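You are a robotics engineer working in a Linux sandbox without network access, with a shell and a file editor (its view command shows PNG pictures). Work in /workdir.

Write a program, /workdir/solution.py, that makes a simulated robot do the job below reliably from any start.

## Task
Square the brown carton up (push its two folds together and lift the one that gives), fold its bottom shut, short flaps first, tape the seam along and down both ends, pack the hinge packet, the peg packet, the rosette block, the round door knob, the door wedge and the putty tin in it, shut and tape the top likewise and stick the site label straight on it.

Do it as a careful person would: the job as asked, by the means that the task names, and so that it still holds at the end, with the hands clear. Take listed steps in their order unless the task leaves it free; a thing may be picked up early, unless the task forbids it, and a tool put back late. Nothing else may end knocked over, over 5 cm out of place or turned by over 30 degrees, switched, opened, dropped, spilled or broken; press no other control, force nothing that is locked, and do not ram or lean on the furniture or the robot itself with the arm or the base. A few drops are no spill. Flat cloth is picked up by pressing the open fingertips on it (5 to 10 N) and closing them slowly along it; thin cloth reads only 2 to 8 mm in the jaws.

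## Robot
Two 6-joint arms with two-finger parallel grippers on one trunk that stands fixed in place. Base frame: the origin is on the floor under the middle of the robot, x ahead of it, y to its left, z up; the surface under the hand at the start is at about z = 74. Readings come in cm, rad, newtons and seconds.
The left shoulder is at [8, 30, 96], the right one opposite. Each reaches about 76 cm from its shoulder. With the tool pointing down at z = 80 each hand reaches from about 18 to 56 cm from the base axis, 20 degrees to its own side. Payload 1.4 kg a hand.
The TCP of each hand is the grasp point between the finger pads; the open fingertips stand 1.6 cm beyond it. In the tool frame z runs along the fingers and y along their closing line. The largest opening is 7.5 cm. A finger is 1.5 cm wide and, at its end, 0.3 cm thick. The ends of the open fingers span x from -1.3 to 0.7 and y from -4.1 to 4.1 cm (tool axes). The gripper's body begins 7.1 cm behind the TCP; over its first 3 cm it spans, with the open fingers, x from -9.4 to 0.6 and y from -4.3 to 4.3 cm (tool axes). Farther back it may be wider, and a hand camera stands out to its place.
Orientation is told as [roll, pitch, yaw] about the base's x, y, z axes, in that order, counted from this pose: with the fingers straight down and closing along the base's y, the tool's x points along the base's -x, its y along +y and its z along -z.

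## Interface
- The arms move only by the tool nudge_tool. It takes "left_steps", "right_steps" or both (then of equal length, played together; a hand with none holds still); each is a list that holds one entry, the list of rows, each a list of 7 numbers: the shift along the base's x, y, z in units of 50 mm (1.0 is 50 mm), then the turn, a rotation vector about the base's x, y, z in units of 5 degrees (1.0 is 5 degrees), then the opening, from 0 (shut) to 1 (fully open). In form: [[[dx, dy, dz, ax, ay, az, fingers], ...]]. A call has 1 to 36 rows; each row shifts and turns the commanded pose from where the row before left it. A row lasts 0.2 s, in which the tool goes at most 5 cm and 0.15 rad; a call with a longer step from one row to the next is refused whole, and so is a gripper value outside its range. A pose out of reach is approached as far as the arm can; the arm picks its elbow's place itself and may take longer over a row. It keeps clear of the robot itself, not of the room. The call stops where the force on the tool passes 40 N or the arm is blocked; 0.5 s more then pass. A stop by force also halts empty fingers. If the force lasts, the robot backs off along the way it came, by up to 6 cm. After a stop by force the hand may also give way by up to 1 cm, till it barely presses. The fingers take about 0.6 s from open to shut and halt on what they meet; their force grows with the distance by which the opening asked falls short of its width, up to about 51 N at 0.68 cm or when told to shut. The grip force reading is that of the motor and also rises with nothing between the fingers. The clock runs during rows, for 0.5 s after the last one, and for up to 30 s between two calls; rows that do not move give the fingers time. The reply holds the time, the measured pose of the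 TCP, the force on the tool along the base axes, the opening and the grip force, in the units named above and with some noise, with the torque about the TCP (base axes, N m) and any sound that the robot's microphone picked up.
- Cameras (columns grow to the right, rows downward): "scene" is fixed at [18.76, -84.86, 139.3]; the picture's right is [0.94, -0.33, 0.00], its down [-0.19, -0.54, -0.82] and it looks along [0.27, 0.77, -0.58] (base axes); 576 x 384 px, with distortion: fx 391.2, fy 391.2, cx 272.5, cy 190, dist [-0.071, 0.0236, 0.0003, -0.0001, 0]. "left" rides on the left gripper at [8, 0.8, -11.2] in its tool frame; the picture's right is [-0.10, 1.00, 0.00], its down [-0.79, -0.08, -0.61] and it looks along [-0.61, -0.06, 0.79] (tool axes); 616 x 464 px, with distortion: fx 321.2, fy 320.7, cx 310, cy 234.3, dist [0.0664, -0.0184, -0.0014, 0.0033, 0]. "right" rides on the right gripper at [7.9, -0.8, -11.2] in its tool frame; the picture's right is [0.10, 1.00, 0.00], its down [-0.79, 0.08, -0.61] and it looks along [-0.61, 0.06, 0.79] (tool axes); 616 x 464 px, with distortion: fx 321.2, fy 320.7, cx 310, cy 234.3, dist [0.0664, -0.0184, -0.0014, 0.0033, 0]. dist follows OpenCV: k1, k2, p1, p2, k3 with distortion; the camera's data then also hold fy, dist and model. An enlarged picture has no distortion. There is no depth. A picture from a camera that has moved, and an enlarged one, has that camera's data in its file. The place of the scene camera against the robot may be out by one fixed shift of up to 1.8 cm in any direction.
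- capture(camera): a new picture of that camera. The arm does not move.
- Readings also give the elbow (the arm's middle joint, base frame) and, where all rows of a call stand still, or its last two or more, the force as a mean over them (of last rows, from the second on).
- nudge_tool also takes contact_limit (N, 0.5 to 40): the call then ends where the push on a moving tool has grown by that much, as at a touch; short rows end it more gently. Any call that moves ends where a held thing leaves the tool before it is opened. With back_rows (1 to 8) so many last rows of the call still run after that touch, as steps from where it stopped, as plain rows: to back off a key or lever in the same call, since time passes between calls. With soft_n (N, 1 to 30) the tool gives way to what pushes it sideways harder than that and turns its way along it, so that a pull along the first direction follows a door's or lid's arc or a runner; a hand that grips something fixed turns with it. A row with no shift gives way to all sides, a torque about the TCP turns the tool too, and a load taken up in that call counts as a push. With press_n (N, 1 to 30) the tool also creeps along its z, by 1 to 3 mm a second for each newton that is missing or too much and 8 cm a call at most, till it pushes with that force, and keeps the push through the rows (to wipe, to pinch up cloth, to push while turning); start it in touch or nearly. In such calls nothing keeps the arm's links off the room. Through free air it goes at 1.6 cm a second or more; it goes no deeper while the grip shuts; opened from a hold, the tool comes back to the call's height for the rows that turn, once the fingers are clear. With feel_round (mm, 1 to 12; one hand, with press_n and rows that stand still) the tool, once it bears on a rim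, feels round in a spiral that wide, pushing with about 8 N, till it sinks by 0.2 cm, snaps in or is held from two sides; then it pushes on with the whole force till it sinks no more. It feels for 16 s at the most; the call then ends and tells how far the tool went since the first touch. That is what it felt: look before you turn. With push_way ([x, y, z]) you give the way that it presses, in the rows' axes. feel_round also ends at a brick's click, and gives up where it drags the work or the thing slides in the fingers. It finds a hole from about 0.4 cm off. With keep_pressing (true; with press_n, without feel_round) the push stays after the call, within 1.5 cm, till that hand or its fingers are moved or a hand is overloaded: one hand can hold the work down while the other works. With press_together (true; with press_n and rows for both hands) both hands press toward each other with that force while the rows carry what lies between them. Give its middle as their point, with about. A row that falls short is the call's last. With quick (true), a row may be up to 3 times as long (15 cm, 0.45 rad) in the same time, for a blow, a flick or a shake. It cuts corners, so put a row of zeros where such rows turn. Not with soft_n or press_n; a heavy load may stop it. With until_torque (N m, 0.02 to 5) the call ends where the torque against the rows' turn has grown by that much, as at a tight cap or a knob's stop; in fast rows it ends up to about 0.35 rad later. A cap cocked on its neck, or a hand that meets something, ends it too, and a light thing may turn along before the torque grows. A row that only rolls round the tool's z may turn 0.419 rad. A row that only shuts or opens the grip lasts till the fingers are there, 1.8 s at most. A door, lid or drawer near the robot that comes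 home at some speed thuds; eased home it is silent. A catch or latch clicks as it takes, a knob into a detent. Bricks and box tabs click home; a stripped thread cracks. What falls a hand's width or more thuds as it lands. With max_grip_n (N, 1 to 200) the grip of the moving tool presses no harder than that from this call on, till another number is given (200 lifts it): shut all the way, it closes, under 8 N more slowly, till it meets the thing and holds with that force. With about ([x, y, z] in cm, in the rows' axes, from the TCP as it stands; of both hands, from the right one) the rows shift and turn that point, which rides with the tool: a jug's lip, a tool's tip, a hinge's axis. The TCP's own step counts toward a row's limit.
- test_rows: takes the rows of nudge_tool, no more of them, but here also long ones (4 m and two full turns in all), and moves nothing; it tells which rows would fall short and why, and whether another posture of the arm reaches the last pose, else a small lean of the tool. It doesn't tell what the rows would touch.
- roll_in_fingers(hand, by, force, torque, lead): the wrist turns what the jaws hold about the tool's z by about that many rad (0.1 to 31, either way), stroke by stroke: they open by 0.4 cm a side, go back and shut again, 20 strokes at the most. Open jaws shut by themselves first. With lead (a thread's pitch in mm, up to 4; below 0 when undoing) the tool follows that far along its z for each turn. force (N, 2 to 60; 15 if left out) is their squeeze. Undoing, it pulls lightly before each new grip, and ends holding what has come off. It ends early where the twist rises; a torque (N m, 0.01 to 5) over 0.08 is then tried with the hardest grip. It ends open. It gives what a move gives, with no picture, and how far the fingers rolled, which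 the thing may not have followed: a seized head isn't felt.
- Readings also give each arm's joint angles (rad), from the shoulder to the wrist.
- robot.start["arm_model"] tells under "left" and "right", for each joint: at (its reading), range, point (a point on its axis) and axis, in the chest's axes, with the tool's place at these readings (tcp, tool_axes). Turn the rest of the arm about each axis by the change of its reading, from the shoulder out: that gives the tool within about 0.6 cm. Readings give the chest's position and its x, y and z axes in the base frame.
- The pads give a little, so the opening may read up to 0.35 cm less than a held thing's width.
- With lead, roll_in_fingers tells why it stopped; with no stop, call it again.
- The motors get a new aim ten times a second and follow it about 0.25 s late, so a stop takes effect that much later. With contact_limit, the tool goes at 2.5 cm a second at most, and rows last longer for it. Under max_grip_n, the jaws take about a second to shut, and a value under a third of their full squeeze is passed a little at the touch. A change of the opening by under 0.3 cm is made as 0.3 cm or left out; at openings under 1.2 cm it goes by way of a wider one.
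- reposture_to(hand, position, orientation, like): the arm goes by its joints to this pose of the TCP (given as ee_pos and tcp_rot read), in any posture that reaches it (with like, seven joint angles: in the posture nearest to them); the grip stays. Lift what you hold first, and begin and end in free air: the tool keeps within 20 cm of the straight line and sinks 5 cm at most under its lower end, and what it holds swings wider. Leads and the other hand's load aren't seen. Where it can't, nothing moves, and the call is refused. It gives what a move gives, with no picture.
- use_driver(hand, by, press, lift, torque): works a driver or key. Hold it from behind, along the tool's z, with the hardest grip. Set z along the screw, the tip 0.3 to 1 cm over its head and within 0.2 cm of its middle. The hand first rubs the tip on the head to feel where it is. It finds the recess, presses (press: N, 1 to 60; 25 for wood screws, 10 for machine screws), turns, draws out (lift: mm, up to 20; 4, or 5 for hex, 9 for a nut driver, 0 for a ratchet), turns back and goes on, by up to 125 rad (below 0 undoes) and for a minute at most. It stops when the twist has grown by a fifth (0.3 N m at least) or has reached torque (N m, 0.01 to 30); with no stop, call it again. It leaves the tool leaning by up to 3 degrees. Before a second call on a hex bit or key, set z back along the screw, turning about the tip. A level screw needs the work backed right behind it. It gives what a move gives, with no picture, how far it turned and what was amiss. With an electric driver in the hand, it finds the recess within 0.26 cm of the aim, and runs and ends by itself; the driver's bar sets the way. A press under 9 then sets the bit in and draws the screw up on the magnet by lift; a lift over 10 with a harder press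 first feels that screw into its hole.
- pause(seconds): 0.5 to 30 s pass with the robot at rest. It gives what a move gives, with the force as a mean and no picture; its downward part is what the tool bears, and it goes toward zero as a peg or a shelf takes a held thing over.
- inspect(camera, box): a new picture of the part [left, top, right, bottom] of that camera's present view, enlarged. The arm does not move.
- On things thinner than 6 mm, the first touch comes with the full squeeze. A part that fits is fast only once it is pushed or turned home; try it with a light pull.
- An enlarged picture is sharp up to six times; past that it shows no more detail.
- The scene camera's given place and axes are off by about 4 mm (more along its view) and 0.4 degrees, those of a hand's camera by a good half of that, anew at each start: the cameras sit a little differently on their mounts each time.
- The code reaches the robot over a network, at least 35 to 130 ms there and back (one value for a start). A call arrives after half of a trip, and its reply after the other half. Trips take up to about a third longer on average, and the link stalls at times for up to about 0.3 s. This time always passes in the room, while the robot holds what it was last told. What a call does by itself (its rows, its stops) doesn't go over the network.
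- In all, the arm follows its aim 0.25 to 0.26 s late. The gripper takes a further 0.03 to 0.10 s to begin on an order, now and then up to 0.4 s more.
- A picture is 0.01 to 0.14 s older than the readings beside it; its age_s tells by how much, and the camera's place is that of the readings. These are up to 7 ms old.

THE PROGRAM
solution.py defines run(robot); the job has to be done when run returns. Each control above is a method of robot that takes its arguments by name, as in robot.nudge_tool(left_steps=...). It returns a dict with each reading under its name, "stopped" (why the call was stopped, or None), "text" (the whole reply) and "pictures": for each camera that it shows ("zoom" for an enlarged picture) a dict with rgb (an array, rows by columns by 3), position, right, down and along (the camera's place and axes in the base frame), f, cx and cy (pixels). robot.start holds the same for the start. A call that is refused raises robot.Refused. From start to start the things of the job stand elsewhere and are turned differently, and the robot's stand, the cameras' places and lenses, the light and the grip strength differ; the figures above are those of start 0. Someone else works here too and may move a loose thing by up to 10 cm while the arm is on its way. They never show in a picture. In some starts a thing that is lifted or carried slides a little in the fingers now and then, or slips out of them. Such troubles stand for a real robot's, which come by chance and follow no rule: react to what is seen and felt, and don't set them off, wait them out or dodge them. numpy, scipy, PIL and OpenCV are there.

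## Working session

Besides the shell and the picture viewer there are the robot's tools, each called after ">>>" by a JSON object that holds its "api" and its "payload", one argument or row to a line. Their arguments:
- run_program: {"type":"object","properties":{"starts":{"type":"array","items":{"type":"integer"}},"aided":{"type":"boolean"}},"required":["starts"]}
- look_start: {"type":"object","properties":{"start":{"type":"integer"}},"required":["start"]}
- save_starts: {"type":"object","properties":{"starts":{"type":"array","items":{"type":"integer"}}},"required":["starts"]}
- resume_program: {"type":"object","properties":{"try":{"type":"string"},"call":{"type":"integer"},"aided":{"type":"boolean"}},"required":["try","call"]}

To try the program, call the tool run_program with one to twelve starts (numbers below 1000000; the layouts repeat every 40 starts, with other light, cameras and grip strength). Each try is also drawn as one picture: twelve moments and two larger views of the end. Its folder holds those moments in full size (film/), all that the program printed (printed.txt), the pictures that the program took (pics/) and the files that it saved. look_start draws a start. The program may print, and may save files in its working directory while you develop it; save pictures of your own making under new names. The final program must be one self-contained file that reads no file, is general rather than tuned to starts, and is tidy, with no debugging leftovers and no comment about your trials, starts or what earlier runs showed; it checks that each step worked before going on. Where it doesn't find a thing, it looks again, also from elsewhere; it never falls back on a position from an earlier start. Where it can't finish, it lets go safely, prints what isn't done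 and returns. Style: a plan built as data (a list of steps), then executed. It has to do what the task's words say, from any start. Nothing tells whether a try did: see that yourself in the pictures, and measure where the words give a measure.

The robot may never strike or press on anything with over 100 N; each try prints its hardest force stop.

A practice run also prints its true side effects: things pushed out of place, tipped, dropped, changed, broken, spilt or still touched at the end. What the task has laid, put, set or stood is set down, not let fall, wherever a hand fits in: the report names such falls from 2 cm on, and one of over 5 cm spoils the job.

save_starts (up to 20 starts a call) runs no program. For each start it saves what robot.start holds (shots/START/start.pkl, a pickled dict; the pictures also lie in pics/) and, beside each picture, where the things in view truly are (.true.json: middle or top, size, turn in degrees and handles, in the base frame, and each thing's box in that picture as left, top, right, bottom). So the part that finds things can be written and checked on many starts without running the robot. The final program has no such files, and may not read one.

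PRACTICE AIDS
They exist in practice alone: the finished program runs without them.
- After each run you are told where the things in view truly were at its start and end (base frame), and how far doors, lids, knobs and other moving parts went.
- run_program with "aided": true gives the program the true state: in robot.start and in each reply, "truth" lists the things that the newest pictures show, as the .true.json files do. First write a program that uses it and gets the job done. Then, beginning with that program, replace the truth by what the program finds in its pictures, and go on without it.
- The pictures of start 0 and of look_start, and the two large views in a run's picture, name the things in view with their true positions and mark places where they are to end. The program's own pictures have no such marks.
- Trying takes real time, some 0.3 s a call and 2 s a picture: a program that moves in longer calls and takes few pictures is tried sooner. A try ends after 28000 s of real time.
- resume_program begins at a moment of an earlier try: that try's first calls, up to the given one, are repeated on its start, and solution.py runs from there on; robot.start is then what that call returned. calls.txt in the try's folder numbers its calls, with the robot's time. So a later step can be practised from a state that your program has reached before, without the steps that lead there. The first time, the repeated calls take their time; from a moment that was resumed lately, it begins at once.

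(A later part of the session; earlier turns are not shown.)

View /workdir/tmp/m.png

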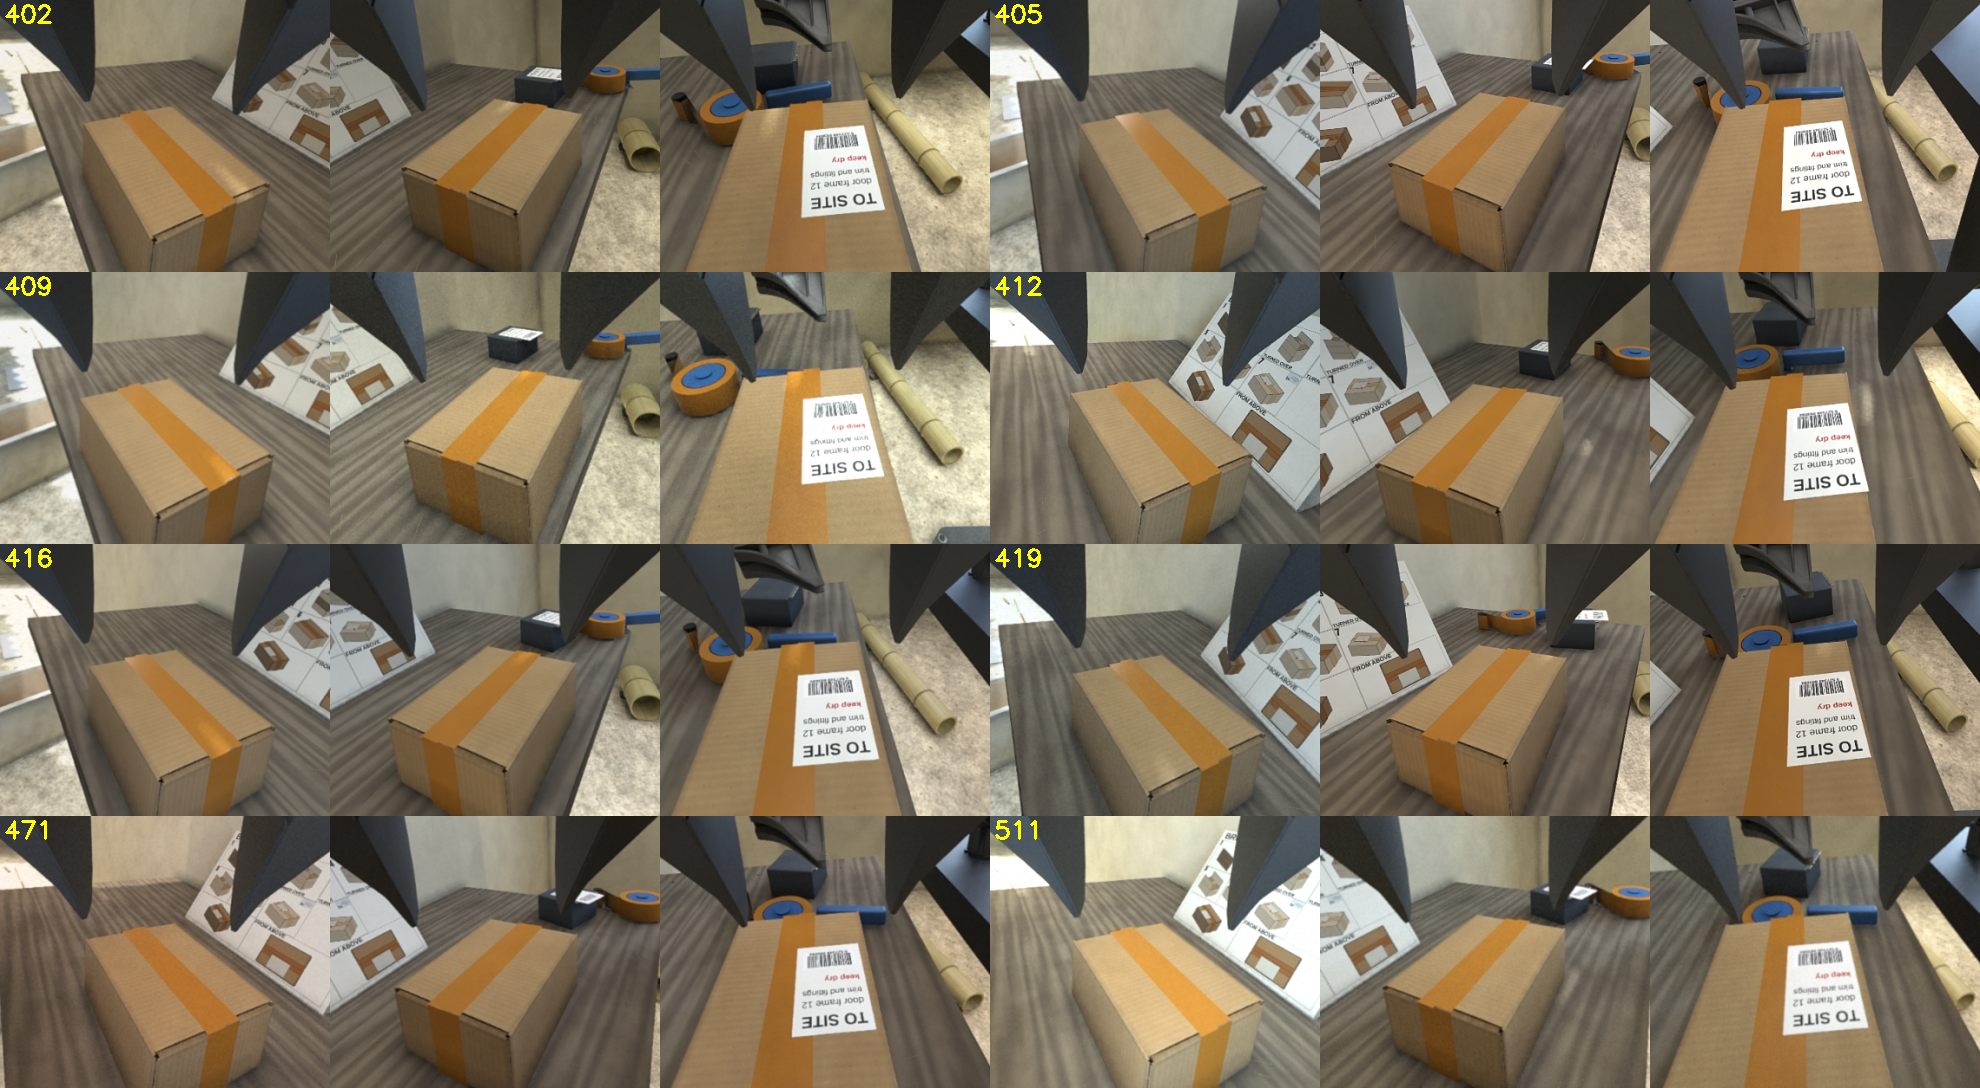

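View /workdir/runs/140_start409/film.png

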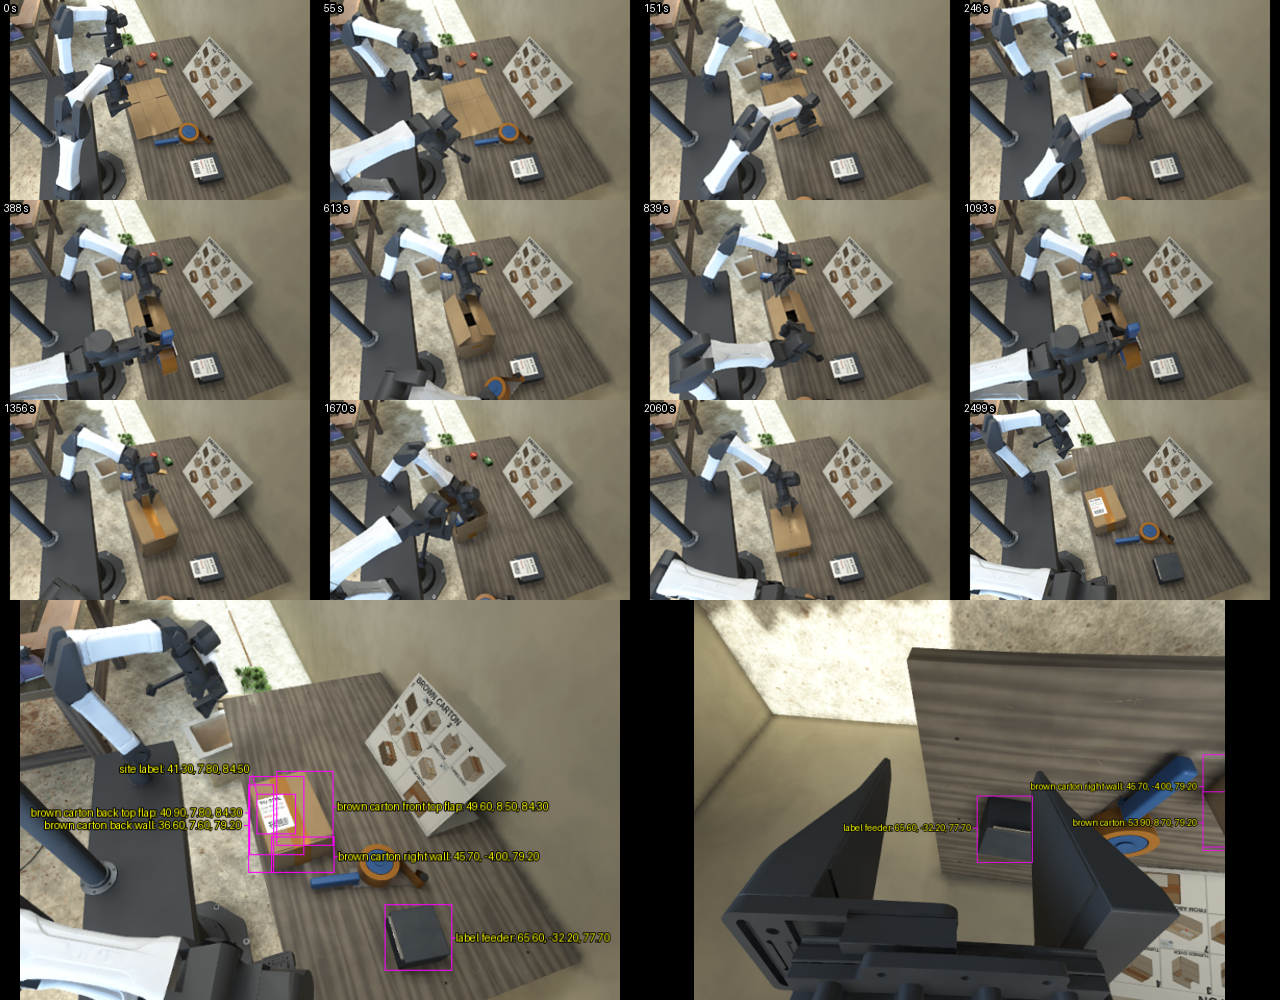

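```bash
cd /workdir; cat src/g_tape.py
```

```text
# ---------------------------------------------------------------- the tape gun

ROLLER, HANDLE, ROLL = vec(14.15, -5.05, 0), vec(-7, -1.7, 0.1), vec(3.4, 0.8, 0)
REVERSED = rpy(0, 0, 180)
CAMERA_DROOP = 1.2
GUN = np.array([(u, -1.7, 0, 1.9) for u in (-13.8, -11, -8, -5)]
               + [(*(ROLL + 2.8 * turn(Z, angle) @ X), 3.0) for angle in range(0, 360, 60)]
               + [(10, -3, 0, 2.9), (14.15, -5, 1.5, 1.4), (14.15, -5, -1.5, 1.4)])


def hold_of(gun, grip, up=0.0):
    return gun.centre + gun.axes @ HANDLE + up * Z, gun.axes @ grip


def carrying_grip(home):
    """The fingers point the farther ahead, the farther away the gun belongs."""
    return rpy(0, np.interp(home.centre[0], [40, 52], [-12, -35]), 0)


def taping_place(bot):
    """A little to the right of the work place, as far as the feeder leaves room for the gun."""
    places = [vec(max(40, bot.known['work place'][0]), y, TABLE) for y in (-5, -4, -3, -2, -1)]
    return max(places, key=lambda place: min(4.0, bot.things['feeder'].distance(place + vec(0, -17.6, 9))))


def parking_place(bot):
    """A free place where the gun lies across the right arm, so that the hand can take it either way round."""
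    place = taping_place(bot)
    fixed = [bot.things['feeder'], Thing((30, 34, 27), place + 2 * Y)]
    lying = fixed + [Thing((27, 45, 2), flat.place, flat.yaw) for flat in track_of(bot)[::3]]
    lying.append(Thing((16, 12, 8), bot.known['squaring place'] - vec(3, 24, 0)))
    choices = []
    for radius in range(18, 49, 2):
        for bearing in range(-80, 40, 4):
            for across in (-110, -100, -90, -80, -70, 70, 80, 90, 100, 110):
                axes = turn(Z, bearing + across)
                gun = Thing(SIZES['gun'], vec(6, -30, 0) + turn(Z, bearing) @ X * radius - axes @ HANDLE, bearing + across, name='gun')
                spheres = moved(GUN, gun.centre, axes)
                on_table = min(spheres[4:, 0].min() - bot.known['edges'][0], spheres[4:, 1].min() - bot.known['edges'][1])
                choices.append((min(room(spheres, lying), on_table + 1, 5.0), gun))
    best = (-np.inf, None)
    for free, gun in sorted(choices, key=lambda c: (-c[0], norm(c[1].centre - bot.things['gun'].centre))):
        if free <= best[0]:
            break
        poses = [hold_of(gun, grip, up) for grip in (carrying_grip(bot.things['gun']), REVERSED) for up in (0, 8)]
        hands = [PLATFORM, fixed[0], Thing((17.4, 24.4, 19.2), place)]
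        if reach('right', poses) > 0.08:
            free = min(free, *(1 + room(body('right', joints('right', *pose)[0], 5)[:-3], hands) for pose in poses))
            best = max(best, (free, gun), key=lambda choice: choice[0])
    require(best[0] > -1, 'there is no room to lay the tape gun by')
    note('park', best[0], best[1].centre, best[1].yaw)
    return best[1]


def hold_gun(bot, shift, axes):
    bot.known['gun in hand'] = shift, axes
    bot.right.hold('gun', moved(GUN, shift, axes), (4.2, shift + axes @ X), shift + axes @ ROLLER)


def take_gun(bot, grip):
    def plan():
        p, R = hold_of(bot.things['gun'], grip)
        return dict(right=(p - 5 * R[:, 2] + 2 * Z, R, 1)), p, R

    _, p, R = approach(bot, 'gun', plan)
    gun, arm = bot.things['gun'], bot.right
    bot.known['target'] = 'gun'
    bot.go('right', (p - 3.5 * R[:, 2], R, 0.8), settle=1)
    bot.go('right', (p,), step=1, settle=1)
    bot.go('right', (None, None, 0), rest=4)
    require(1.5 < arm.opening < 2.9, 'the handle of the tape gun is not in the fingers')
    p, R = arm.pose()
    shift, axes = R.T @ (gun.centre - p), grip.T
    shift[1] = -(axes @ HANDLE)[1]
    hold_gun(bot, shift, axes)
    bot.known.setdefault('home of the gun', bot.things['gun'])
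    del bot.things['gun']
    spy_gun(bot, 'taken')
    bot.go('right', (arm.aim[0] + 9 * Z,), step=2)


def gun_pose(bot, point, at, axes):
    """The tool pose that brings a point of the held gun to a place, with the gun's axes as given."""
    shift, held = bot.known['gun in hand']
    R = axes @ held.T
    return at - axes @ point - R @ shift, R


def lay_gun(bot, gun):
    p, R = gun_pose(bot, NONE, gun.centre, gun.axes)
    travel(bot, right=(p + 9 * Z, R, 0))
    bot.go('right', (p + 3 * Z,), settle=1)
    spy_gun(bot, 'over')
    bot.go('right', (p,), step=0.6, rest=1)
    bot.right.hold(None)
    bot.things['gun'] = gun
    bot.known['target'] = 'gun'
    bot.go('right', (None, None, 0.7), rest=3)
    bot.go('right', (p - 5 * R[:, 2] + 2 * Z,))
    spy_gun(bot, 'laid')


def gun_room(bot, gun, grip):
    """The room and reach, as one figure, that the hand has for taking the gun from a place or laying it there."""
    poses = [hold_of(gun, grip, up) for up in (0, 8)]
    return min(20 * reach('right', poses), *(clearance(bot, 'right', pose, 6, blocks_of(bot, 'gun'), -1) for pose in poses))


def park_gun(bot):
    """Takes the gun from wherever it lies to its parking place."""
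    gun = find(bot, 'gun', hands=['right'])
    if 'parking place' not in bot.known:
        bot.known['parking place'] = parking_place(bot)
    place = bot.known['parking place']
    options = [carrying_grip(gun)] + [rpy(roll, pitch, yaw) for roll in (0, 15, -15) for pitch in (-12, -35, 0, 20) for yaw in (0, 180)]
    take_gun(bot, max(options, key=lambda grip: min(0.5, gun_room(bot, gun, grip), gun_room(bot, place, grip))))
    lay_gun(bot, place)


def fetch_gun(bot, grip):
    """Takes the gun by a given grip; where it has come to lie badly for that, it is first parked anew."""
    gun = find(bot, 'gun', hands=['right'])
    if gun_room(bot, gun, grip) < 0 and norm(hold_of(gun, grip)[0] - hold_of(bot.known['parking place'], grip)[0]) > 3:
        park_gun(bot)
    take_gun(bot, grip)


def make_room_for_gun(bot):
    """Slides the carton to the left as far as the gun and the hand that holds it need."""
    home, box = bot.known['home of the gun'], find(bot, 'carton')
    hand = body('right', joints('right', *hold_of(home, carrying_grip(home)))[0], 5.5)
    spheres = np.vstack([hand, moved(GUN, home.centre, home.axes)])
    shift = next(y for y in range(30) if room(spheres, [box.but(place=box.place + y * Y).block()]) > 3.5)
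    if shift:
        swivel(bot, LONG, 0, box.yaw + 90, 0, box.place + (shift + 1) * Y)


def return_gun(bot):
    home = bot.known['home of the gun']
    fetch_gun(bot, carrying_grip(home))
    lay_gun(bot, home)
    gun = find(bot, 'gun', hands=['right'])
    require(norm(gun.centre - home.centre) < 4 and abs(wrap(gun.yaw - home.yaw)) < 20, 'the tape gun is not back in its place')


def hold_down(bot):
    """The left hand presses on both long flaps, on the left half of the seam."""
    box = bot.things['carton']
    R = end_on(box.axes[:, 1], 40)
    p = tip(box.centre + 6 * box.axes[:, 1] + (WALL + CARD) * Z, R)
    travel(bot, left=(p + 4 * Z, R, 0.65))
    bot.go('left', (p + Z,), (p,), (None, None, None, -16 * Z), step=1)


def rolling(bot, y, z, lean, push=NONE):
    """The waypoint with the gun's roller so far along the seam from its middle, and so high over it."""
    box = bot.things['carton']
    along = box.axes[:, 1]
    u, v = along * sin(lean) - Z * cos(lean), -along * cos(lean) - Z * sin(lean)
    at = box.centre + y * along + (WALL + CARD + z) * Z
    return *gun_pose(bot, ROLLER, at, np.column_stack([u, v, np.cross(u, v)])), 0, push


def roller_at(bot):
    """How far beside the seam, along it from its middle and over it the readings put the roller."""
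    box, (p, R) = bot.things['carton'], bot.right.pose()
    return (p + R @ bot.right.point - box.centre) @ box.axes - (WALL + CARD) * Z


def sight_roller(bot):
    """The left camera sees the gun's roller; that tells how the gun has shifted in the other hand. False if too far."""
    view, (p, R), (shift, axes) = bot.look('left'), bot.right.pose(), bot.known['gun in hand']
    rows, columns, (down, _, across) = line(-6, 6, 121), line(-11, 11, 221), (R @ axes).T
    grid = p + R @ bot.right.point + rows[:, None, None] * down + columns[:, None] * across
    orange = likeness(tones(view.sample(view.rgb, grid)) - view.table, 'orange')
    orange = cv2.morphologyEx(np.float32(orange), cv2.MORPH_CLOSE, np.ones((15, 1)))
    pattern = np.pad(np.ones((25, 47), np.float32), ((0, 8), (8, 8)), constant_values=-1)
    match = cv2.matchTemplate(orange, pattern, cv2.TM_CCORR) / pattern.size
    row, column = np.unravel_index(match.argmax(), match.shape)
    lower, aside = rows[row + 14] - CAMERA_DROOP, columns[column + 31]
    note('   sight', match.max(), lower, aside); spy_gun(bot, 'sight'); note(roller_at(bot))
    if match.max() < 0.48 or abs(aside) > 3.5:
        drooping = turn(axes[:, 1], 22)
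        bot.right.held = np.vstack([bot.right.held, moved(GUN, drooping @ shift, drooping @ axes)])
        return False
    F = turn(axes[:, 1], -np.degrees(aside / (ROLLER - HANDLE)[0]))
    hold_gun(bot, F @ shift + lower * axes[:, 0], F @ axes)
    return True


def present_gun(bot):
    """Brings the gun over the right end of the carton. Where it has slid in the fingers, it is laid by and taken anew."""
    for _ in range(4):
        travel(bot, right=rolling(bot, -16, 4, 8)[:3])
        bot.go('right', rolling(bot, -15.5, 3.2, 8), settle=1)
        if sight_roller(bot):
            return
        lay_gun_by(bot)
        fetch_gun(bot, REVERSED)
    raise Trouble('the roller of the tape gun is not where it should be')


def start_tape(bot, aside):
    """Rolls up the right end wall, over the edge and on to the middle of the seam. True if the tape has stuck."""
    across, along, _ = bot.things['carton'].axes.T

    def roll(*stages, **options):
        ways = [rolling(bot, *stage) for stage in stages]
        bot.go('right', *[(p + aside * across, *rest) for p, *rest in ways], **options)
        spy_gun(bot, 'roll'); note(roller_at(bot))
        return roller_at(bot)

    roll((-15, -6.8, 8), step=1.5, settle=2)
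    bot.heard = ''
    wall = roll((-13.4, -6.8, 8), (-13.4, -6.8, 8, 4.5 * along), step=0.6, rest=1)[1]
    note('wall', wall + 13.4)
    bot.things['carton'] = bot.things['carton'].but(place=bot.things['carton'].place + np.clip(wall + 13.4, -1.2, 1.2) * along)
    roll((-13.4, -6.4, 8, 7.5 * along), (-13.4, -2.2, 8, 7.5 * along), (-13.4, -1.5, 8, 3 * along), (-13.7, -0.8, 8), step=0.6)
    if 'rip' in bot.heard:
        bot.heard = ''
        roll((-13.6, 2, 5), (-10.6, 2.4, 0), step=0.8, settle=1)
        y = roll((-10.6, 1.2, 0), (-10.4, 1.2, 0, 1.5 * along - 8 * Z), (-1, 1.2, 0, along - 8 * Z), step=0.6)[1]
        if abs(y + 1) < 3 and bot.heard.count('rip') > 1:
            bot.known['taped'] = True
            if 'snap' not in bot.heard:
                return True
    _, y, z = roller_at(bot)
    roll((y, z, 5), (y - 2, z + 0.5, 5), (y - 2.5, 4, 5), (-16, 4, 8), step=1)
    return False


def lay_tape(bot):
    """Rolls a strip up the right end wall and along the whole seam; the left hand makes way once the tape holds."""
    along, asides = bot.things['carton'].axes[:, 1], [0.3, 0.3, -1.2, 1.8, 0.3]
    for _ in range(5):
        present_gun(bot)
        if start_tape(bot, asides[0]):
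            break
        if not bot.heard:
            del asides[0]
    else:
        raise Trouble('the tape does not stick')
    p, R = bot.left.aim
    bot.go('left', (None, None, None, NONE), (p + 3 * Z,), step=1)
    bot.go('left', (p + 5 * Z + 10 * along,), *swing('left', (p + 5 * Z + 10 * along, R), posture('left', ASIDE), 3), step=4.5)
    stages = (10.5, 1.2, 5, along - 8 * Z), (11.7, 1.2, 8, along - 6 * Z), (13, 1.4, 10)
    bot.go('right', *[rolling(bot, *stage) for stage in stages], step=1)
    spy_gun(bot, 'end')


def cut_tape(bot):
    """Lowers the roller beyond the far edge till the blade behind it meets the tape."""
    for y, lean in ((14.6, 10), (15.6, 20), (14.2, 25)):
        for z in np.arange(-0.8, -5, -0.8):
            if not bot.heard.endswith('snap'):
                bot.go('right', *[rolling(bot, y, 1.5, lean)] * int(z > -1), rolling(bot, y, z, lean), step=0.6, rest=1)
                spy_gun(bot, 'cut')
        cut = bot.heard.endswith('snap')
        bot.go('right', rolling(bot, y, 2, lean), step=1)
        if cut:
            return bot.go('right', rolling(bot, 15, 5, 5), rolling(bot, -12, 7, 0), step=4)
    raise Trouble('the tape is not cut')


def taped(bot, views, points, across):
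    """The share of the points in view on the carton at which a picture shows tape, which is less blue than the card beside it."""
    found, in_view = np.zeros((2, len(points)), bool)
    for view in views:
        spots = np.array([points + aside * across for aside in (-6, -0.4, 0.4, 6)])
        shown = (view.sample(view.free, spots) > 250).all(0)
        shown &= first_hit(view.eye, points, bot.things['carton'].shape()[0]) > 0.985
        blue = tones(view.sample(view.rgb, spots))[..., 2]
        found |= shown & (blue[[1, 2]].max(0) < blue[[0, 3]].mean(0) - 0.15)
        in_view |= shown
        note('   tape', view.camera, np.where(shown, (blue[[1, 2]].max(0) - blue[[0, 3]].mean(0)) * 100, 99).round().astype(int))
    return found.sum() / max(in_view.sum(), len(points) / 2)


def lay_gun_by(bot):
    lay_gun(bot, bot.known['parking place'])


def check_strip(bot):
    """Looks whether the strip runs up the right end and along the seam."""
    box = find(bot, 'carton')
    views, (across, along, _) = bot.known['last views'], box.axes.T
    top = box.centre + (WALL + CARD) * Z
    end = top - (LONG + CARD) * along
    require(taped(bot, views, line(end - Z, end - 4 * Z, 6), across) > 0.8, 'the tape is not down the end of the carton', Doubt)
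    require(taped(bot, views, line(end + along, top + 9 * along, 20), across) > 0.8, 'the tape is not along the seam', Doubt)
```

```bash
cd /workdir; cmp solution.py tmp/clean_5.py && echo same; wc -l solution.py; grep -n "open(\|pickle\|truth\|np.save\|imwrite" solution.py | head
```

```text
same
2543 solution.py
```

>>> {"api": "run_program", "payload": {
  "starts": [420,423,426,428,433,436]
}}

```text
start 420: the program ran to its end; ended at 1578 s after 742 calls; force stops 0; side effects: none; picture: runs/141_start420/film.png
truly, at the start (base frame, cm): brown carton middle [37.2, 19.0, 74.2], turned -79.0 degrees; hinge packet middle [45.7, 47.6, 75.4], turned -4.0 degrees; brown carton inside top [32.8, 18.2, 82.8], turned -79.0 degrees; peg packet middle [47.4, 38.0, 75.7], turned -167.0 degrees; rosette block middle [57.5, 17.5, 75.2], turned -86.0 degrees; round door knob middle [36.4, 40.3, 75.9], turned 135.0 degrees; door wedge middle [60.1, 30.5, 75.5], turned 167.0 degrees; putty tin middle [33.9, 58.3, 75.7], turned 105.0 degrees; site label middle [34.5, -38.2, 81.5], turned -69.0 degrees; brown carton back bottom flap middle [31.1, 0.6, 75.2], turned to 0.0 degrees (shut 90.0, open 0.0); brown carton back wall middle [40.3, 2.3, 75.2], turned to 178.0 degrees (shut 90.0, open 0.0); brown carton front bottom flap middle [28.0, 17.3, 74.2], turned to 0.0 degrees (shut 90.0, open 0.0); brown carton left bottom flap middle [27.7, 20.8, 74.9], turned to 0.0 degrees (shut 90.0, open 0.0); brown carton left wall middle [36.6, 22.5, 74.9], turned to 2.0 degrees (shut 90.0, open 0.0); brown carton back top flap middle [49.6, 4.1, 75.2], turned to 0.0 degrees (shut 90.0, open 0.0); brown carton front top flap middle [46.4, 20.8, 74.2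], turned to 0.0 degrees (shut 90.0, open 0.0)
truly, at the end (base frame, cm): brown carton middle [49.5, 4.1, 79.2], turned -91.0 degrees; site label middle [36.6, 3.7, 84.5], turned 0.0 degrees; label feeder middle [36.9, -37.2, 77.7], turned -69.0 degrees; brown carton left wall middle [40.9, 16.2, 79.2], turned to 88.7 degrees (shut 90.0, open 0.0); brown carton left top flap middle [41.0, 11.9, 83.9], turned to 89.9 degrees (shut 90.0, open 0.0); brown carton right wall middle [40.6, -8.2, 79.2], turned to 88.7 degrees (shut 90.0, open 0.0); brown carton back top flap middle [36.4, 3.9, 84.3], turned to 90.2 degrees (shut 90.0, open 0.0); brown carton right top flap middle [40.6, -3.8, 83.8], turned to 92.0 degrees (shut 90.0, open 0.0); brown carton back wall middle [32.1, 4.0, 79.2], turned to 91.3 degrees (shut 90.0, open 0.0); blue tape gun middle [51.6, -16.4, 76.9], turned -3.0 degrees; brown carton front top flap middle [45.1, 4.1, 84.3], turned to 90.1 degrees (shut 90.0, open 0.0)
truly, parts that move: brown carton back bottom flap turns from 90 (shut) to 0 (open) degrees: 0 at the start, -1.4 to 90.5 on the way, 90 at the end; brown carton back wall turns from 90 (shut) to 0 (open) degrees: 178 at the start, 45 to 178 on the way, 91.3 at the end; brown carton front bottom flap turns from 90 (shut) to 0 (open) degrees: 0 at the start, -0.1 to 90.5 on the way, 90 at the end; brown carton left bottom flap turns from 90 (shut) to 0 (open) degrees: 0 at the start, -0.3 to 163.2 on the way, 89.7 at the end; brown carton left wall turns from 90 (shut) to 0 (open) degrees: 2 at the start, 2 to 131.9 on the way, 88.7 at the end; brown carton back top flap turns from 90 (shut) to 0 (open) degrees: 0 at the start, -1 to 90.4 on the way, 90.2 at the end; brown carton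 front top flap turns from 90 (shut) to 0 (open) degrees: 0 at the start, -0.6 to 90.3 on the way, 90.1 at the end; brown carton left top flap turns from 90 (shut) to 0 (open) degrees: 0 at the start, -0.2 to 140.7 on the way, 89.9 at the end
The carton is packed, taped and labelled.

start 423: the program ran to its end; ended at 1715 s after 818 calls; force stops 0; side effects: none; picture: runs/141_start423/film.png
truly, at the start (base frame, cm): hinge packet middle [65.7, 46.1, 75.4], turned -168.0 degrees; brown carton inside top [52.9, 23.1, 82.8], turned -110.0 degrees; peg packet middle [39.5, 50.9, 75.7], turned -14.0 degrees; rosette block middle [54.8, 48.5, 75.2], turned 81.0 degrees; round door knob middle [52.9, 58.5, 75.9], turned -48.0 degrees; door wedge middle [37.2, 24.5, 75.5], turned 31.0 degrees; putty tin middle [35.5, 59.9, 75.7], turned -159.0 degrees; site label middle [52.7, -34.6, 81.5], turned -69.0 degrees; brown carton right bottom flap middle [41.8, 5.3, 74.5], turned to -0.0 degrees (shut 90.0, open 0.0); brown carton back bottom flap middle [42.6, 8.7, 75.2], turned to 0.0 degrees (shut 90.0, open 0.0); brown carton back wall middle [51.4, 5.6, 75.2], turned to 178.0 degrees (shut 90.0, open 0.0); brown carton front bottom flap middle [48.3, 24.7, 74.2], turned to 0.0 degrees (shut 90.0, open 0.0); brown carton left bottom flap middle [49.8, 27.9, 74.9], turned to 0.0 degrees (shut 90.0, open 0.0); brown carton back top flap middle [60.3, 2.4, 75.2], turned to 0.0 degrees (shut 90.0, open 0.0); blue tape gun middle [53.9, -16.4, 76.9], turned 4.0 degrees; brown carton left wall middle [58.3, 24.9, 74.9], turned to 2.0 degrees (shut 90.0, open 0.0)
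truly, at the end (base frame, cm): brown carton middle [49.8, 2.6, 79.2], turned -95.0 degrees; site label middle [36.5, 3.3, 84.5], turned -4.0 degrees; label feeder middle [55.1, -33.7, 77.7], turned -69.0 degrees; brown carton left wall middle [42.1, 15.2, 79.2], turned to 88.7 degrees (shut 90.0, open 0.0); brown carton left top flap middle [41.8, 10.9, 83.9], turned to 89.9 degrees (shut 90.0, open 0.0); brown carton right wall middle [40.1, -9.1, 79.2], turned to 88.7 degrees (shut 90.0, open 0.0); brown carton right top flap middle [40.4, -4.7, 83.7], turned to 93.0 degrees (shut 90.0, open 0.0); brown carton back top flap middle [36.7, 3.3, 84.3], turned to 90.1 degrees (shut 90.0, open 0.0); brown carton back wall middle [32.4, 3.6, 79.2], turned to 91.3 degrees (shut 90.0, open 0.0); blue tape gun middle [53.4, -16.5, 76.9], turned 4.0 degrees
truly, parts that move: brown carton right bottom flap turns from 90 (shut) to 0 (open) degrees: -0 at the start, -0 to 165.8 on the way, 89.7 at the end; brown carton back bottom flap turns from 90 (shut) to 0 (open) degrees: 0 at the start, -1.9 to 90.5 on the way, 90 at the end; brown carton back wall turns from 90 (shut) to 0 (open) degrees: 178 at the start, 45 to 178 on the way, 91.3 at the end; brown carton front bottom flap turns from 90 (shut) to 0 (open) degrees: 0 at the start, -0.2 to 90.5 on the way, 90 at the end; brown carton left bottom flap turns from 90 (shut) to 0 (open) degrees: 0 at the start, -0.4 to 162.4 on the way, 89.7 at the end; brown carton back top flap turns from 90 (shut) to 0 (open) degrees: 0 at the start, -1.2 to 90.3 on the way, 90.1 at the end; brown carton left wall turns from 90 (shut) to 0 (open) degrees: 2 at the start, 2 to 132.4 on the way, 88.7 at the end; brown carton right wall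 turns from 90 (shut) to 0 (open) degrees: 2 at the start, 2 to 135 on the way, 88.7 at the end
The carton is packed, taped and labelled.

start 426: the program ran to its end; ended at 1595 s after 730 calls; force stops 0; side effects: none; picture: runs/141_start426/film.png
truly, at the start (base frame, cm): brown carton middle [42.5, 18.8, 74.2], turned -96.0 degrees; hinge packet middle [34.6, 55.4, 75.4], turned 30.0 degrees; brown carton inside top [38.0, 19.3, 82.8], turned -96.0 degrees; peg packet middle [31.2, 39.2, 75.7], turned -102.0 degrees; rosette block middle [40.5, 43.8, 75.2], turned 27.0 degrees; round door knob middle [50.2, 40.2, 75.9], turned 158.0 degrees; door wedge middle [61.0, 39.9, 75.5], turned -104.0 degrees; putty tin middle [62.4, 55.1, 75.7], turned 45.0 degrees; site label middle [36.3, -36.5, 81.5], turned -98.0 degrees; brown carton back bottom flap middle [31.4, 2.9, 75.2], turned to 0.0 degrees (shut 90.0, open 0.0); brown carton back wall middle [40.7, 1.9, 75.2], turned to 178.0 degrees (shut 90.0, open 0.0); brown carton left bottom flap middle [33.9, 23.2, 74.9], turned to 0.0 degrees (shut 90.0, open 0.0); brown carton front bottom flap middle [33.2, 19.8, 74.2], turned to 0.0 degrees (shut 90.0, open 0.0); brown carton left wall middle [42.9, 22.3, 74.9], turned to 2.0 degrees (shut 90.0, open 0.0); brown carton back top flap middle [50.0, 0.9, 75.2], turned to 0.0 degrees (shut 90.0, open 0.0); brown carton left top flap middle [51.8, 21.3, 74.9], turned to 0.0 degrees (shut 90.0, open 0.0)
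truly, at the end (base frame, cm): brown carton middle [51.2, 3.5, 79.2], turned -89.0 degrees; site label middle [38.3, 3.7, 84.5], turned 3.0 degrees; label feeder middle [38.8, -36.8, 77.7], turned -98.0 degrees; brown carton left wall middle [42.2, 15.3, 79.2], turned to 88.7 degrees (shut 90.0, open 0.0); brown carton right wall middle [42.8, -9.1, 79.2], turned to 88.7 degrees (shut 90.0, open 0.0); brown carton right top flap middle [42.6, -4.8, 83.7], turned to 92.6 degrees (shut 90.0, open 0.0); brown carton back top flap middle [38.1, 2.8, 84.3], turned to 90.2 degrees (shut 90.0, open 0.0); blue tape gun middle [54.0, -18.3, 76.9], turned -1.0 degrees; brown carton back wall middle [33.8, 2.7, 79.2], turned to 91.3 degrees (shut 90.0, open 0.0)
truly, parts that move: brown carton back bottom flap turns from 90 (shut) to 0 (open) degrees: 0 at the start, -3.3 to 90.5 on the way, 90 at the end; brown carton back wall turns from 90 (shut) to 0 (open) degrees: 178 at the start, 45 to 178 on the way, 91.3 at the end; brown carton left bottom flap turns from 90 (shut) to 0 (open) degrees: 0 at the start, -0.6 to 162.8 on the way, 89.7 at the end; brown carton front bottom flap turns from 90 (shut) to 0 (open) degrees: 0 at the start, -1.2 to 90.5 on the way, 90 at the end; brown carton left wall turns from 90 (shut) to 0 (open) degrees: 2 at the start, 2 to 130.7 on the way, 88.7 at the end; brown carton back top flap turns from 90 (shut) to 0 (open) degrees: 0 at the start, -1.1 to 90.4 on the way, 90.2 at the end; brown carton left top flap turns from 90 (shut) to 0 (open) degrees: 0 at the start, -1.5 to 140.7 on the way, 89.9 at the end; brown carton front top flap turns from 90 (shut) to 0 (open) degrees: 0 at the start, -1.5 to 90.4 on the way, 90.1 at the end
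The carton is packed, taped and labelled.

start 428: the program ran to its end; ended at 358 s after 184 calls; force stops 1, the hardest at 40 N; side effects: none; picture: runs/141_start428/film.png
truly, at the start (base frame, cm): brown carton middle [48.4, 3.3, 74.2], turned -84.0 degrees; hinge packet middle [27.7, 5.4, 75.4], turned 81.0 degrees; brown carton inside top [44.0, 2.9, 82.8], turned -84.0 degrees; peg packet middle [61.5, 26.0, 75.7], turned -154.0 degrees; rosette block middle [44.7, 23.8, 75.2], turned -158.0 degrees; round door knob middle [33.6, 26.5, 75.9], turned 12.0 degrees; door wedge middle [50.7, 37.0, 75.5], turned -85.0 degrees; putty tin middle [37.5, 45.6, 75.7], turned 25.0 degrees; brown carton front bottom flap middle [39.1, 2.4, 74.2], turned to 0.0 degrees (shut 90.0, open 0.0); brown carton back bottom flap middle [40.7, -14.5, 75.2], turned to 0.0 degrees (shut 90.0, open 0.0); brown carton left bottom flap middle [39.1, 5.9, 74.9], turned to 0.0 degrees (shut 90.0, open 0.0); brown carton back wall middle [50.1, -13.6, 75.2], turned to 178.0 degrees (shut 90.0, open 0.0); brown carton left wall middle [48.1, 6.8, 74.9], turned to 2.0 degrees (shut 90.0, open 0.0); blue tape gun middle [44.4, -33.6, 76.9], turned 13.0 degrees; brown carton left top flap middle [57.0, 7.7, 74.9], turned to 0.0 degrees (shut 90.0, open 0.0); brown carton front top flap middle [57.8, 4.2, 74.2], turned to 0.0 degrees (shut 90.0, open 0.0)
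truly, at the end (base frame, cm): hinge packet middle [29.4, 36.0, 75.4], turned -136.0 degrees; brown carton inside top [44.0, 2.9, 82.8], turned -84.0 degrees; peg packet middle [61.5, 26.0, 75.7], turned -154.0 degrees; rosette block middle [44.7, 23.8, 75.2], turned -158.0 degrees; round door knob middle [33.6, 26.5, 75.9], turned 12.0 degrees; door wedge middle [50.7, 37.0, 75.5], turned -85.0 degrees; putty tin middle [37.5, 45.6, 75.7], turned 25.0 degrees; site label middle [39.5, -54.1, 81.5], turned -82.0 degrees; blue tape gun middle [26.3, -46.1, 76.9], turned 34.0 degrees; label feeder middle [42.0, -53.7, 77.7], turned -82.0 degrees; brown carton right bottom flap middle [41.5, -18.0, 74.5], turned to -0.0 degrees (shut 90.0, open 0.0); brown carton back bottom flap middle [40.7, -14.5, 75.2], turned to 0.0 degrees (shut 90.0, open 0.0); brown carton right wall middle [50.4, -17.1, 74.5], turned to 2.0 degrees (shut 90.0, open 0.0); brown carton back wall middle [50.1, -13.6, 75.2], turned to 178.0 degrees (shut 90.0, open 0.0); brown carton left bottom flap middle [39.1, 5.9, 74.9], turned to 0.0 degrees (shut 90.0, open 0.0)
truly, parts that move: brown carton front bottom flap turns from 90 (shut) to 0 (open) degrees: 0 at the start, 0 to 0 on the way, 0 at the end; brown carton back bottom flap turns from 90 (shut) to 0 (open) degrees: 0 at the start, 0 to 0 on the way, 0 at the end; brown carton left bottom flap turns from 90 (shut) to 0 (open) degrees: 0 at the start, 0 to 0 on the way, 0 at the end; brown carton back wall turns from 90 (shut) to 0 (open) degrees: 178 at the start, 178 to 178 on the way, 178 at the end; brown carton left wall turns from 90 (shut) to 0 (open) degrees: 2 at the start, 2 to 2 on the way, 2 at the end; brown carton left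 top flap turns from 90 (shut) to 0 (open) degrees: 0 at the start, 0 to 0 on the way, 0 at the end; brown carton front top flap turns from 90 (shut) to 0 (open) degrees: 0 at the start, 0 to 0 on the way, 0 at the end; brown carton back top flap turns from 90 (shut) to 0 (open) degrees: 0 at the start, 0 to 0 on the way, 0 at the end
Trying again to clear the work place: the hinge packet is not rightly in the fingers.
Trying again to clear the work place: a move was stopped.
Trying again to clear the work place: 'hinge packet'.
Not done: clear the work place ('hinge packet'); square the carton up; fold the bottom shut and tape its seam; turn the carton round; tape the bottom down its other end; turn the carton over; pack thing 1 of 6; pack thing 2 of 6; pack thing 3 of 6; pack thing 4 of 6; pack thing 5 of 6; pack thing 6 of 6; fold the top shut and tape its seam; turn the carton round; tape the top down its other end; put the tape gun back; stick the label on.

start 433: the program ran to its end; ended at 1628 s after 769 calls; force stops 0; side effects: none; picture: runs/141_start433/film.png
truly, at the start (base frame, cm): brown carton middle [36.7, 7.0, 74.2], turned -75.0 degrees; hinge packet middle [68.1, 31.4, 75.4], turned -90.0 degrees; brown carton inside top [32.4, 5.9, 82.8], turned -75.0 degrees; peg packet middle [37.3, 29.2, 75.7], turned -155.0 degrees; rosette block middle [59.7, 9.9, 75.2], turned -37.0 degrees; round door knob middle [55.3, 37.2, 75.9], turned -4.0 degrees; door wedge middle [48.3, 45.1, 75.5], turned -33.0 degrees; putty tin middle [51.4, 27.9, 75.7], turned -175.0 degrees; site label middle [34.3, -48.1, 81.5], turned -90.0 degrees; brown carton back bottom flap middle [31.9, -11.8, 75.2], turned to 0.0 degrees (shut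 90.0, open 0.0); brown carton front bottom flap middle [27.7, 4.7, 74.2], turned to 0.0 degrees (shut 90.0, open 0.0); brown carton left bottom flap middle [27.2, 8.2, 74.9], turned to 0.0 degrees (shut 90.0, open 0.0); brown carton back wall middle [41.0, -9.4, 75.2], turned to 178.0 degrees (shut 90.0, open 0.0); brown carton left wall middle [35.9, 10.4, 74.9], turned to 2.0 degrees (shut 90.0, open 0.0); brown carton back top flap middle [50.1, -7.0, 75.2], turned to 0.0 degrees (shut 90.0, open 0.0); brown carton front top flap middle [45.8, 9.4, 74.2], turned to 0.0 degrees (shut 90.0, open 0.0)
truly, at the end (base frame, cm): brown carton middle [50.4, -4.4, 79.2], turned -87.0 degrees; site label middle [37.6, -4.4, 84.5], turned 4.0 degrees; label feeder middle [36.9, -48.1, 77.7], turned -89.0 degrees; blue tape gun middle [47.6, -32.3, 76.9], turned 7.0 degrees; brown carton right wall middle [42.4, -17.0, 79.2], turned to 90.1 degrees (shut 90.0, open 0.0); brown carton right top flap middle [42.2, -12.7, 83.7], turned to 92.9 degrees (shut 90.0, open 0.0); brown carton back top flap middle [37.4, -5.1, 84.3], turned to 90.2 degrees (shut 90.0, open 0.0); brown carton back wall middle [33.1, -5.3, 79.2], turned to 89.9 degrees (shut 90.0, open 0.0); brown carton left wall middle [41.1, 7.3, 79.2], turned to 90.1 degrees (shut 90.0, open 0.0); brown carton front top flap middle [46.1, -4.6, 84.3], turned to 90.2 degrees (shut 90.0, open 0.0)
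truly, parts that move: brown carton back bottom flap turns from 90 (shut) to 0 (open) degrees: 0 at the start, -2.3 to 90.6 on the way, 90 at the end; brown carton front bottom flap turns from 90 (shut) to 0 (open) degrees: 0 at the start, -0.1 to 90.6 on the way, 90 at the end; brown carton left bottom flap turns from 90 (shut) to 0 (open) degrees: 0 at the start, 0 to 163.8 on the way, 89.7 at the end; brown carton back wall turns from 90 (shut) to 0 (open) degrees: 178 at the start, 45 to 178 on the way, 89.9 at the end; brown carton left wall turns from 90 (shut) to 0 (open) degrees: 2 at the start, 2 to 131.4 on the way, 90.1 at the end; brown carton back top flap turns from 90 (shut) to 0 (open) degrees: 0 at the start, -1 to 90.3 on the way, 90.2 at the end; brown carton front top flap turns from 90 (shut) to 0 (open) degrees: 0 at the start, -0.4 to 90.4 on the way, 90.2 at the end; brown carton left top flap turns from 90 (shut) to 0 (open) degrees: 0 at the start, -1.5 to 140.7 on the way, 89.9 at the end
The carton is packed, taped and labelled.

start 436: the program ran to its end; ended at 1667 s after 791 calls; force stops 1, the hardest at 40 N; side effects: none; picture: runs/141_start436/film.png
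truly, at the start (base frame, cm): brown carton middle [47.1, 22.4, 74.2], turned -119.0 degrees; hinge packet middle [31.5, 50.2, 75.4], turned -61.0 degrees; brown carton inside top [43.2, 24.6, 82.8], turned -119.0 degrees; peg packet middle [43.4, 57.3, 75.7], turned 106.0 degrees; rosette block middle [59.2, 61.2, 75.2], turned 100.0 degrees; round door knob middle [42.3, 47.5, 75.9], turned -119.0 degrees; door wedge middle [64.6, 39.3, 75.5], turned 76.0 degrees; putty tin middle [57.3, 46.3, 75.7], turned 90.0 degrees; site label middle [39.5, -33.5, 81.5], turned -112.0 degrees; brown carton right bottom flap middle [29.4, 8.7, 74.5], turned to -0.0 degrees (shut 90.0, open 0.0); brown carton back bottom flap middle [30.7, 12.0, 75.2], turned to 0.0 degrees (shut 90.0, open 0.0); brown carton back wall middle [39.0, 7.5, 75.2], turned to 178.0 degrees (shut 90.0, open 0.0); brown carton left bottom flap middle [40.9, 29.8, 74.9], turned to 0.0 degrees (shut 90.0, open 0.0); brown carton front bottom flap middle [38.8, 26.9, 74.2], turned to 0.0 degrees (shut 90.0, open 0.0); brown carton back top flap middle [47.2, 3.0, 75.2], turned to 0.0 degrees (shut 90.0, open 0.0); brown carton left wall middle [48.8, 25.5, 74.9], turned to 2.0 degrees (shut 90.0, open 0.0)
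truly, at the end (base frame, cm): brown carton middle [50.7, 7.7, 79.2], turned -92.0 degrees; site label middle [38.0, 7.4, 84.5], turned -2.0 degrees; label feeder middle [42.0, -34.5, 77.7], turned -112.0 degrees; brown carton left wall middle [42.5, 20.0, 79.2], turned to 88.8 degrees (shut 90.0, open 0.0); brown carton left top flap middle [42.4, 15.7, 83.9], turned to 89.9 degrees (shut 90.0, open 0.0); brown carton back top flap middle [37.7, 7.9, 84.3], turned to 90.1 degrees (shut 90.0, open 0.0); brown carton back wall middle [33.3, 8.0, 79.2], turned to 91.2 degrees (shut 90.0, open 0.0); blue tape gun middle [45.9, -14.0, 76.9], turned -9.0 degrees; brown carton front top flap middle [46.4, 7.9, 84.3], turned to 90.1 degrees (shut 90.0, open 0.0); brown carton right wall middle [41.5, -4.3, 79.2], turned to 88.8 degrees (shut 90.0, open 0.0)
truly, parts that move: brown carton right bottom flap turns from 90 (shut) to 0 (open) degrees: -0 at the start, -0.7 to 164.9 on the way, 89.7 at the end; brown carton back bottom flap turns from 90 (shut) to 0 (open) degrees: 0 at the start, -2.4 to 90.5 on the way, 90 at the end; brown carton back wall turns from 90 (shut) to 0 (open) degrees: 178 at the start, 45 to 178 on the way, 91.2 at the end; brown carton left bottom flap turns from 90 (shut) to 0 (open) degrees: 0 at the start, -0.4 to 162.5 on the way, 89.7 at the end; brown carton front bottom flap turns from 90 (shut) to 0 (open) degrees: 0 at the start, -0.6 to 90.4 on the way, 90 at the end; brown carton back top flap turns from 90 (shut) to 0 (open) degrees: 0 at the start, -1.3 to 90.4 on the way, 90.1 at the end; brown carton left wall turns from 90 (shut) to 0 (open) degrees: 2 at the start, 2 to 133.3 on the way, 88.8 at the end; brown carton front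 top flap turns from 90 (shut) to 0 (open) degrees: 0 at the start, -0.8 to 90.3 on the way, 90.1 at the end
Trying again to fold the bottom shut and tape its seam: a move was stopped.
The carton is packed, taped and labelled.
```

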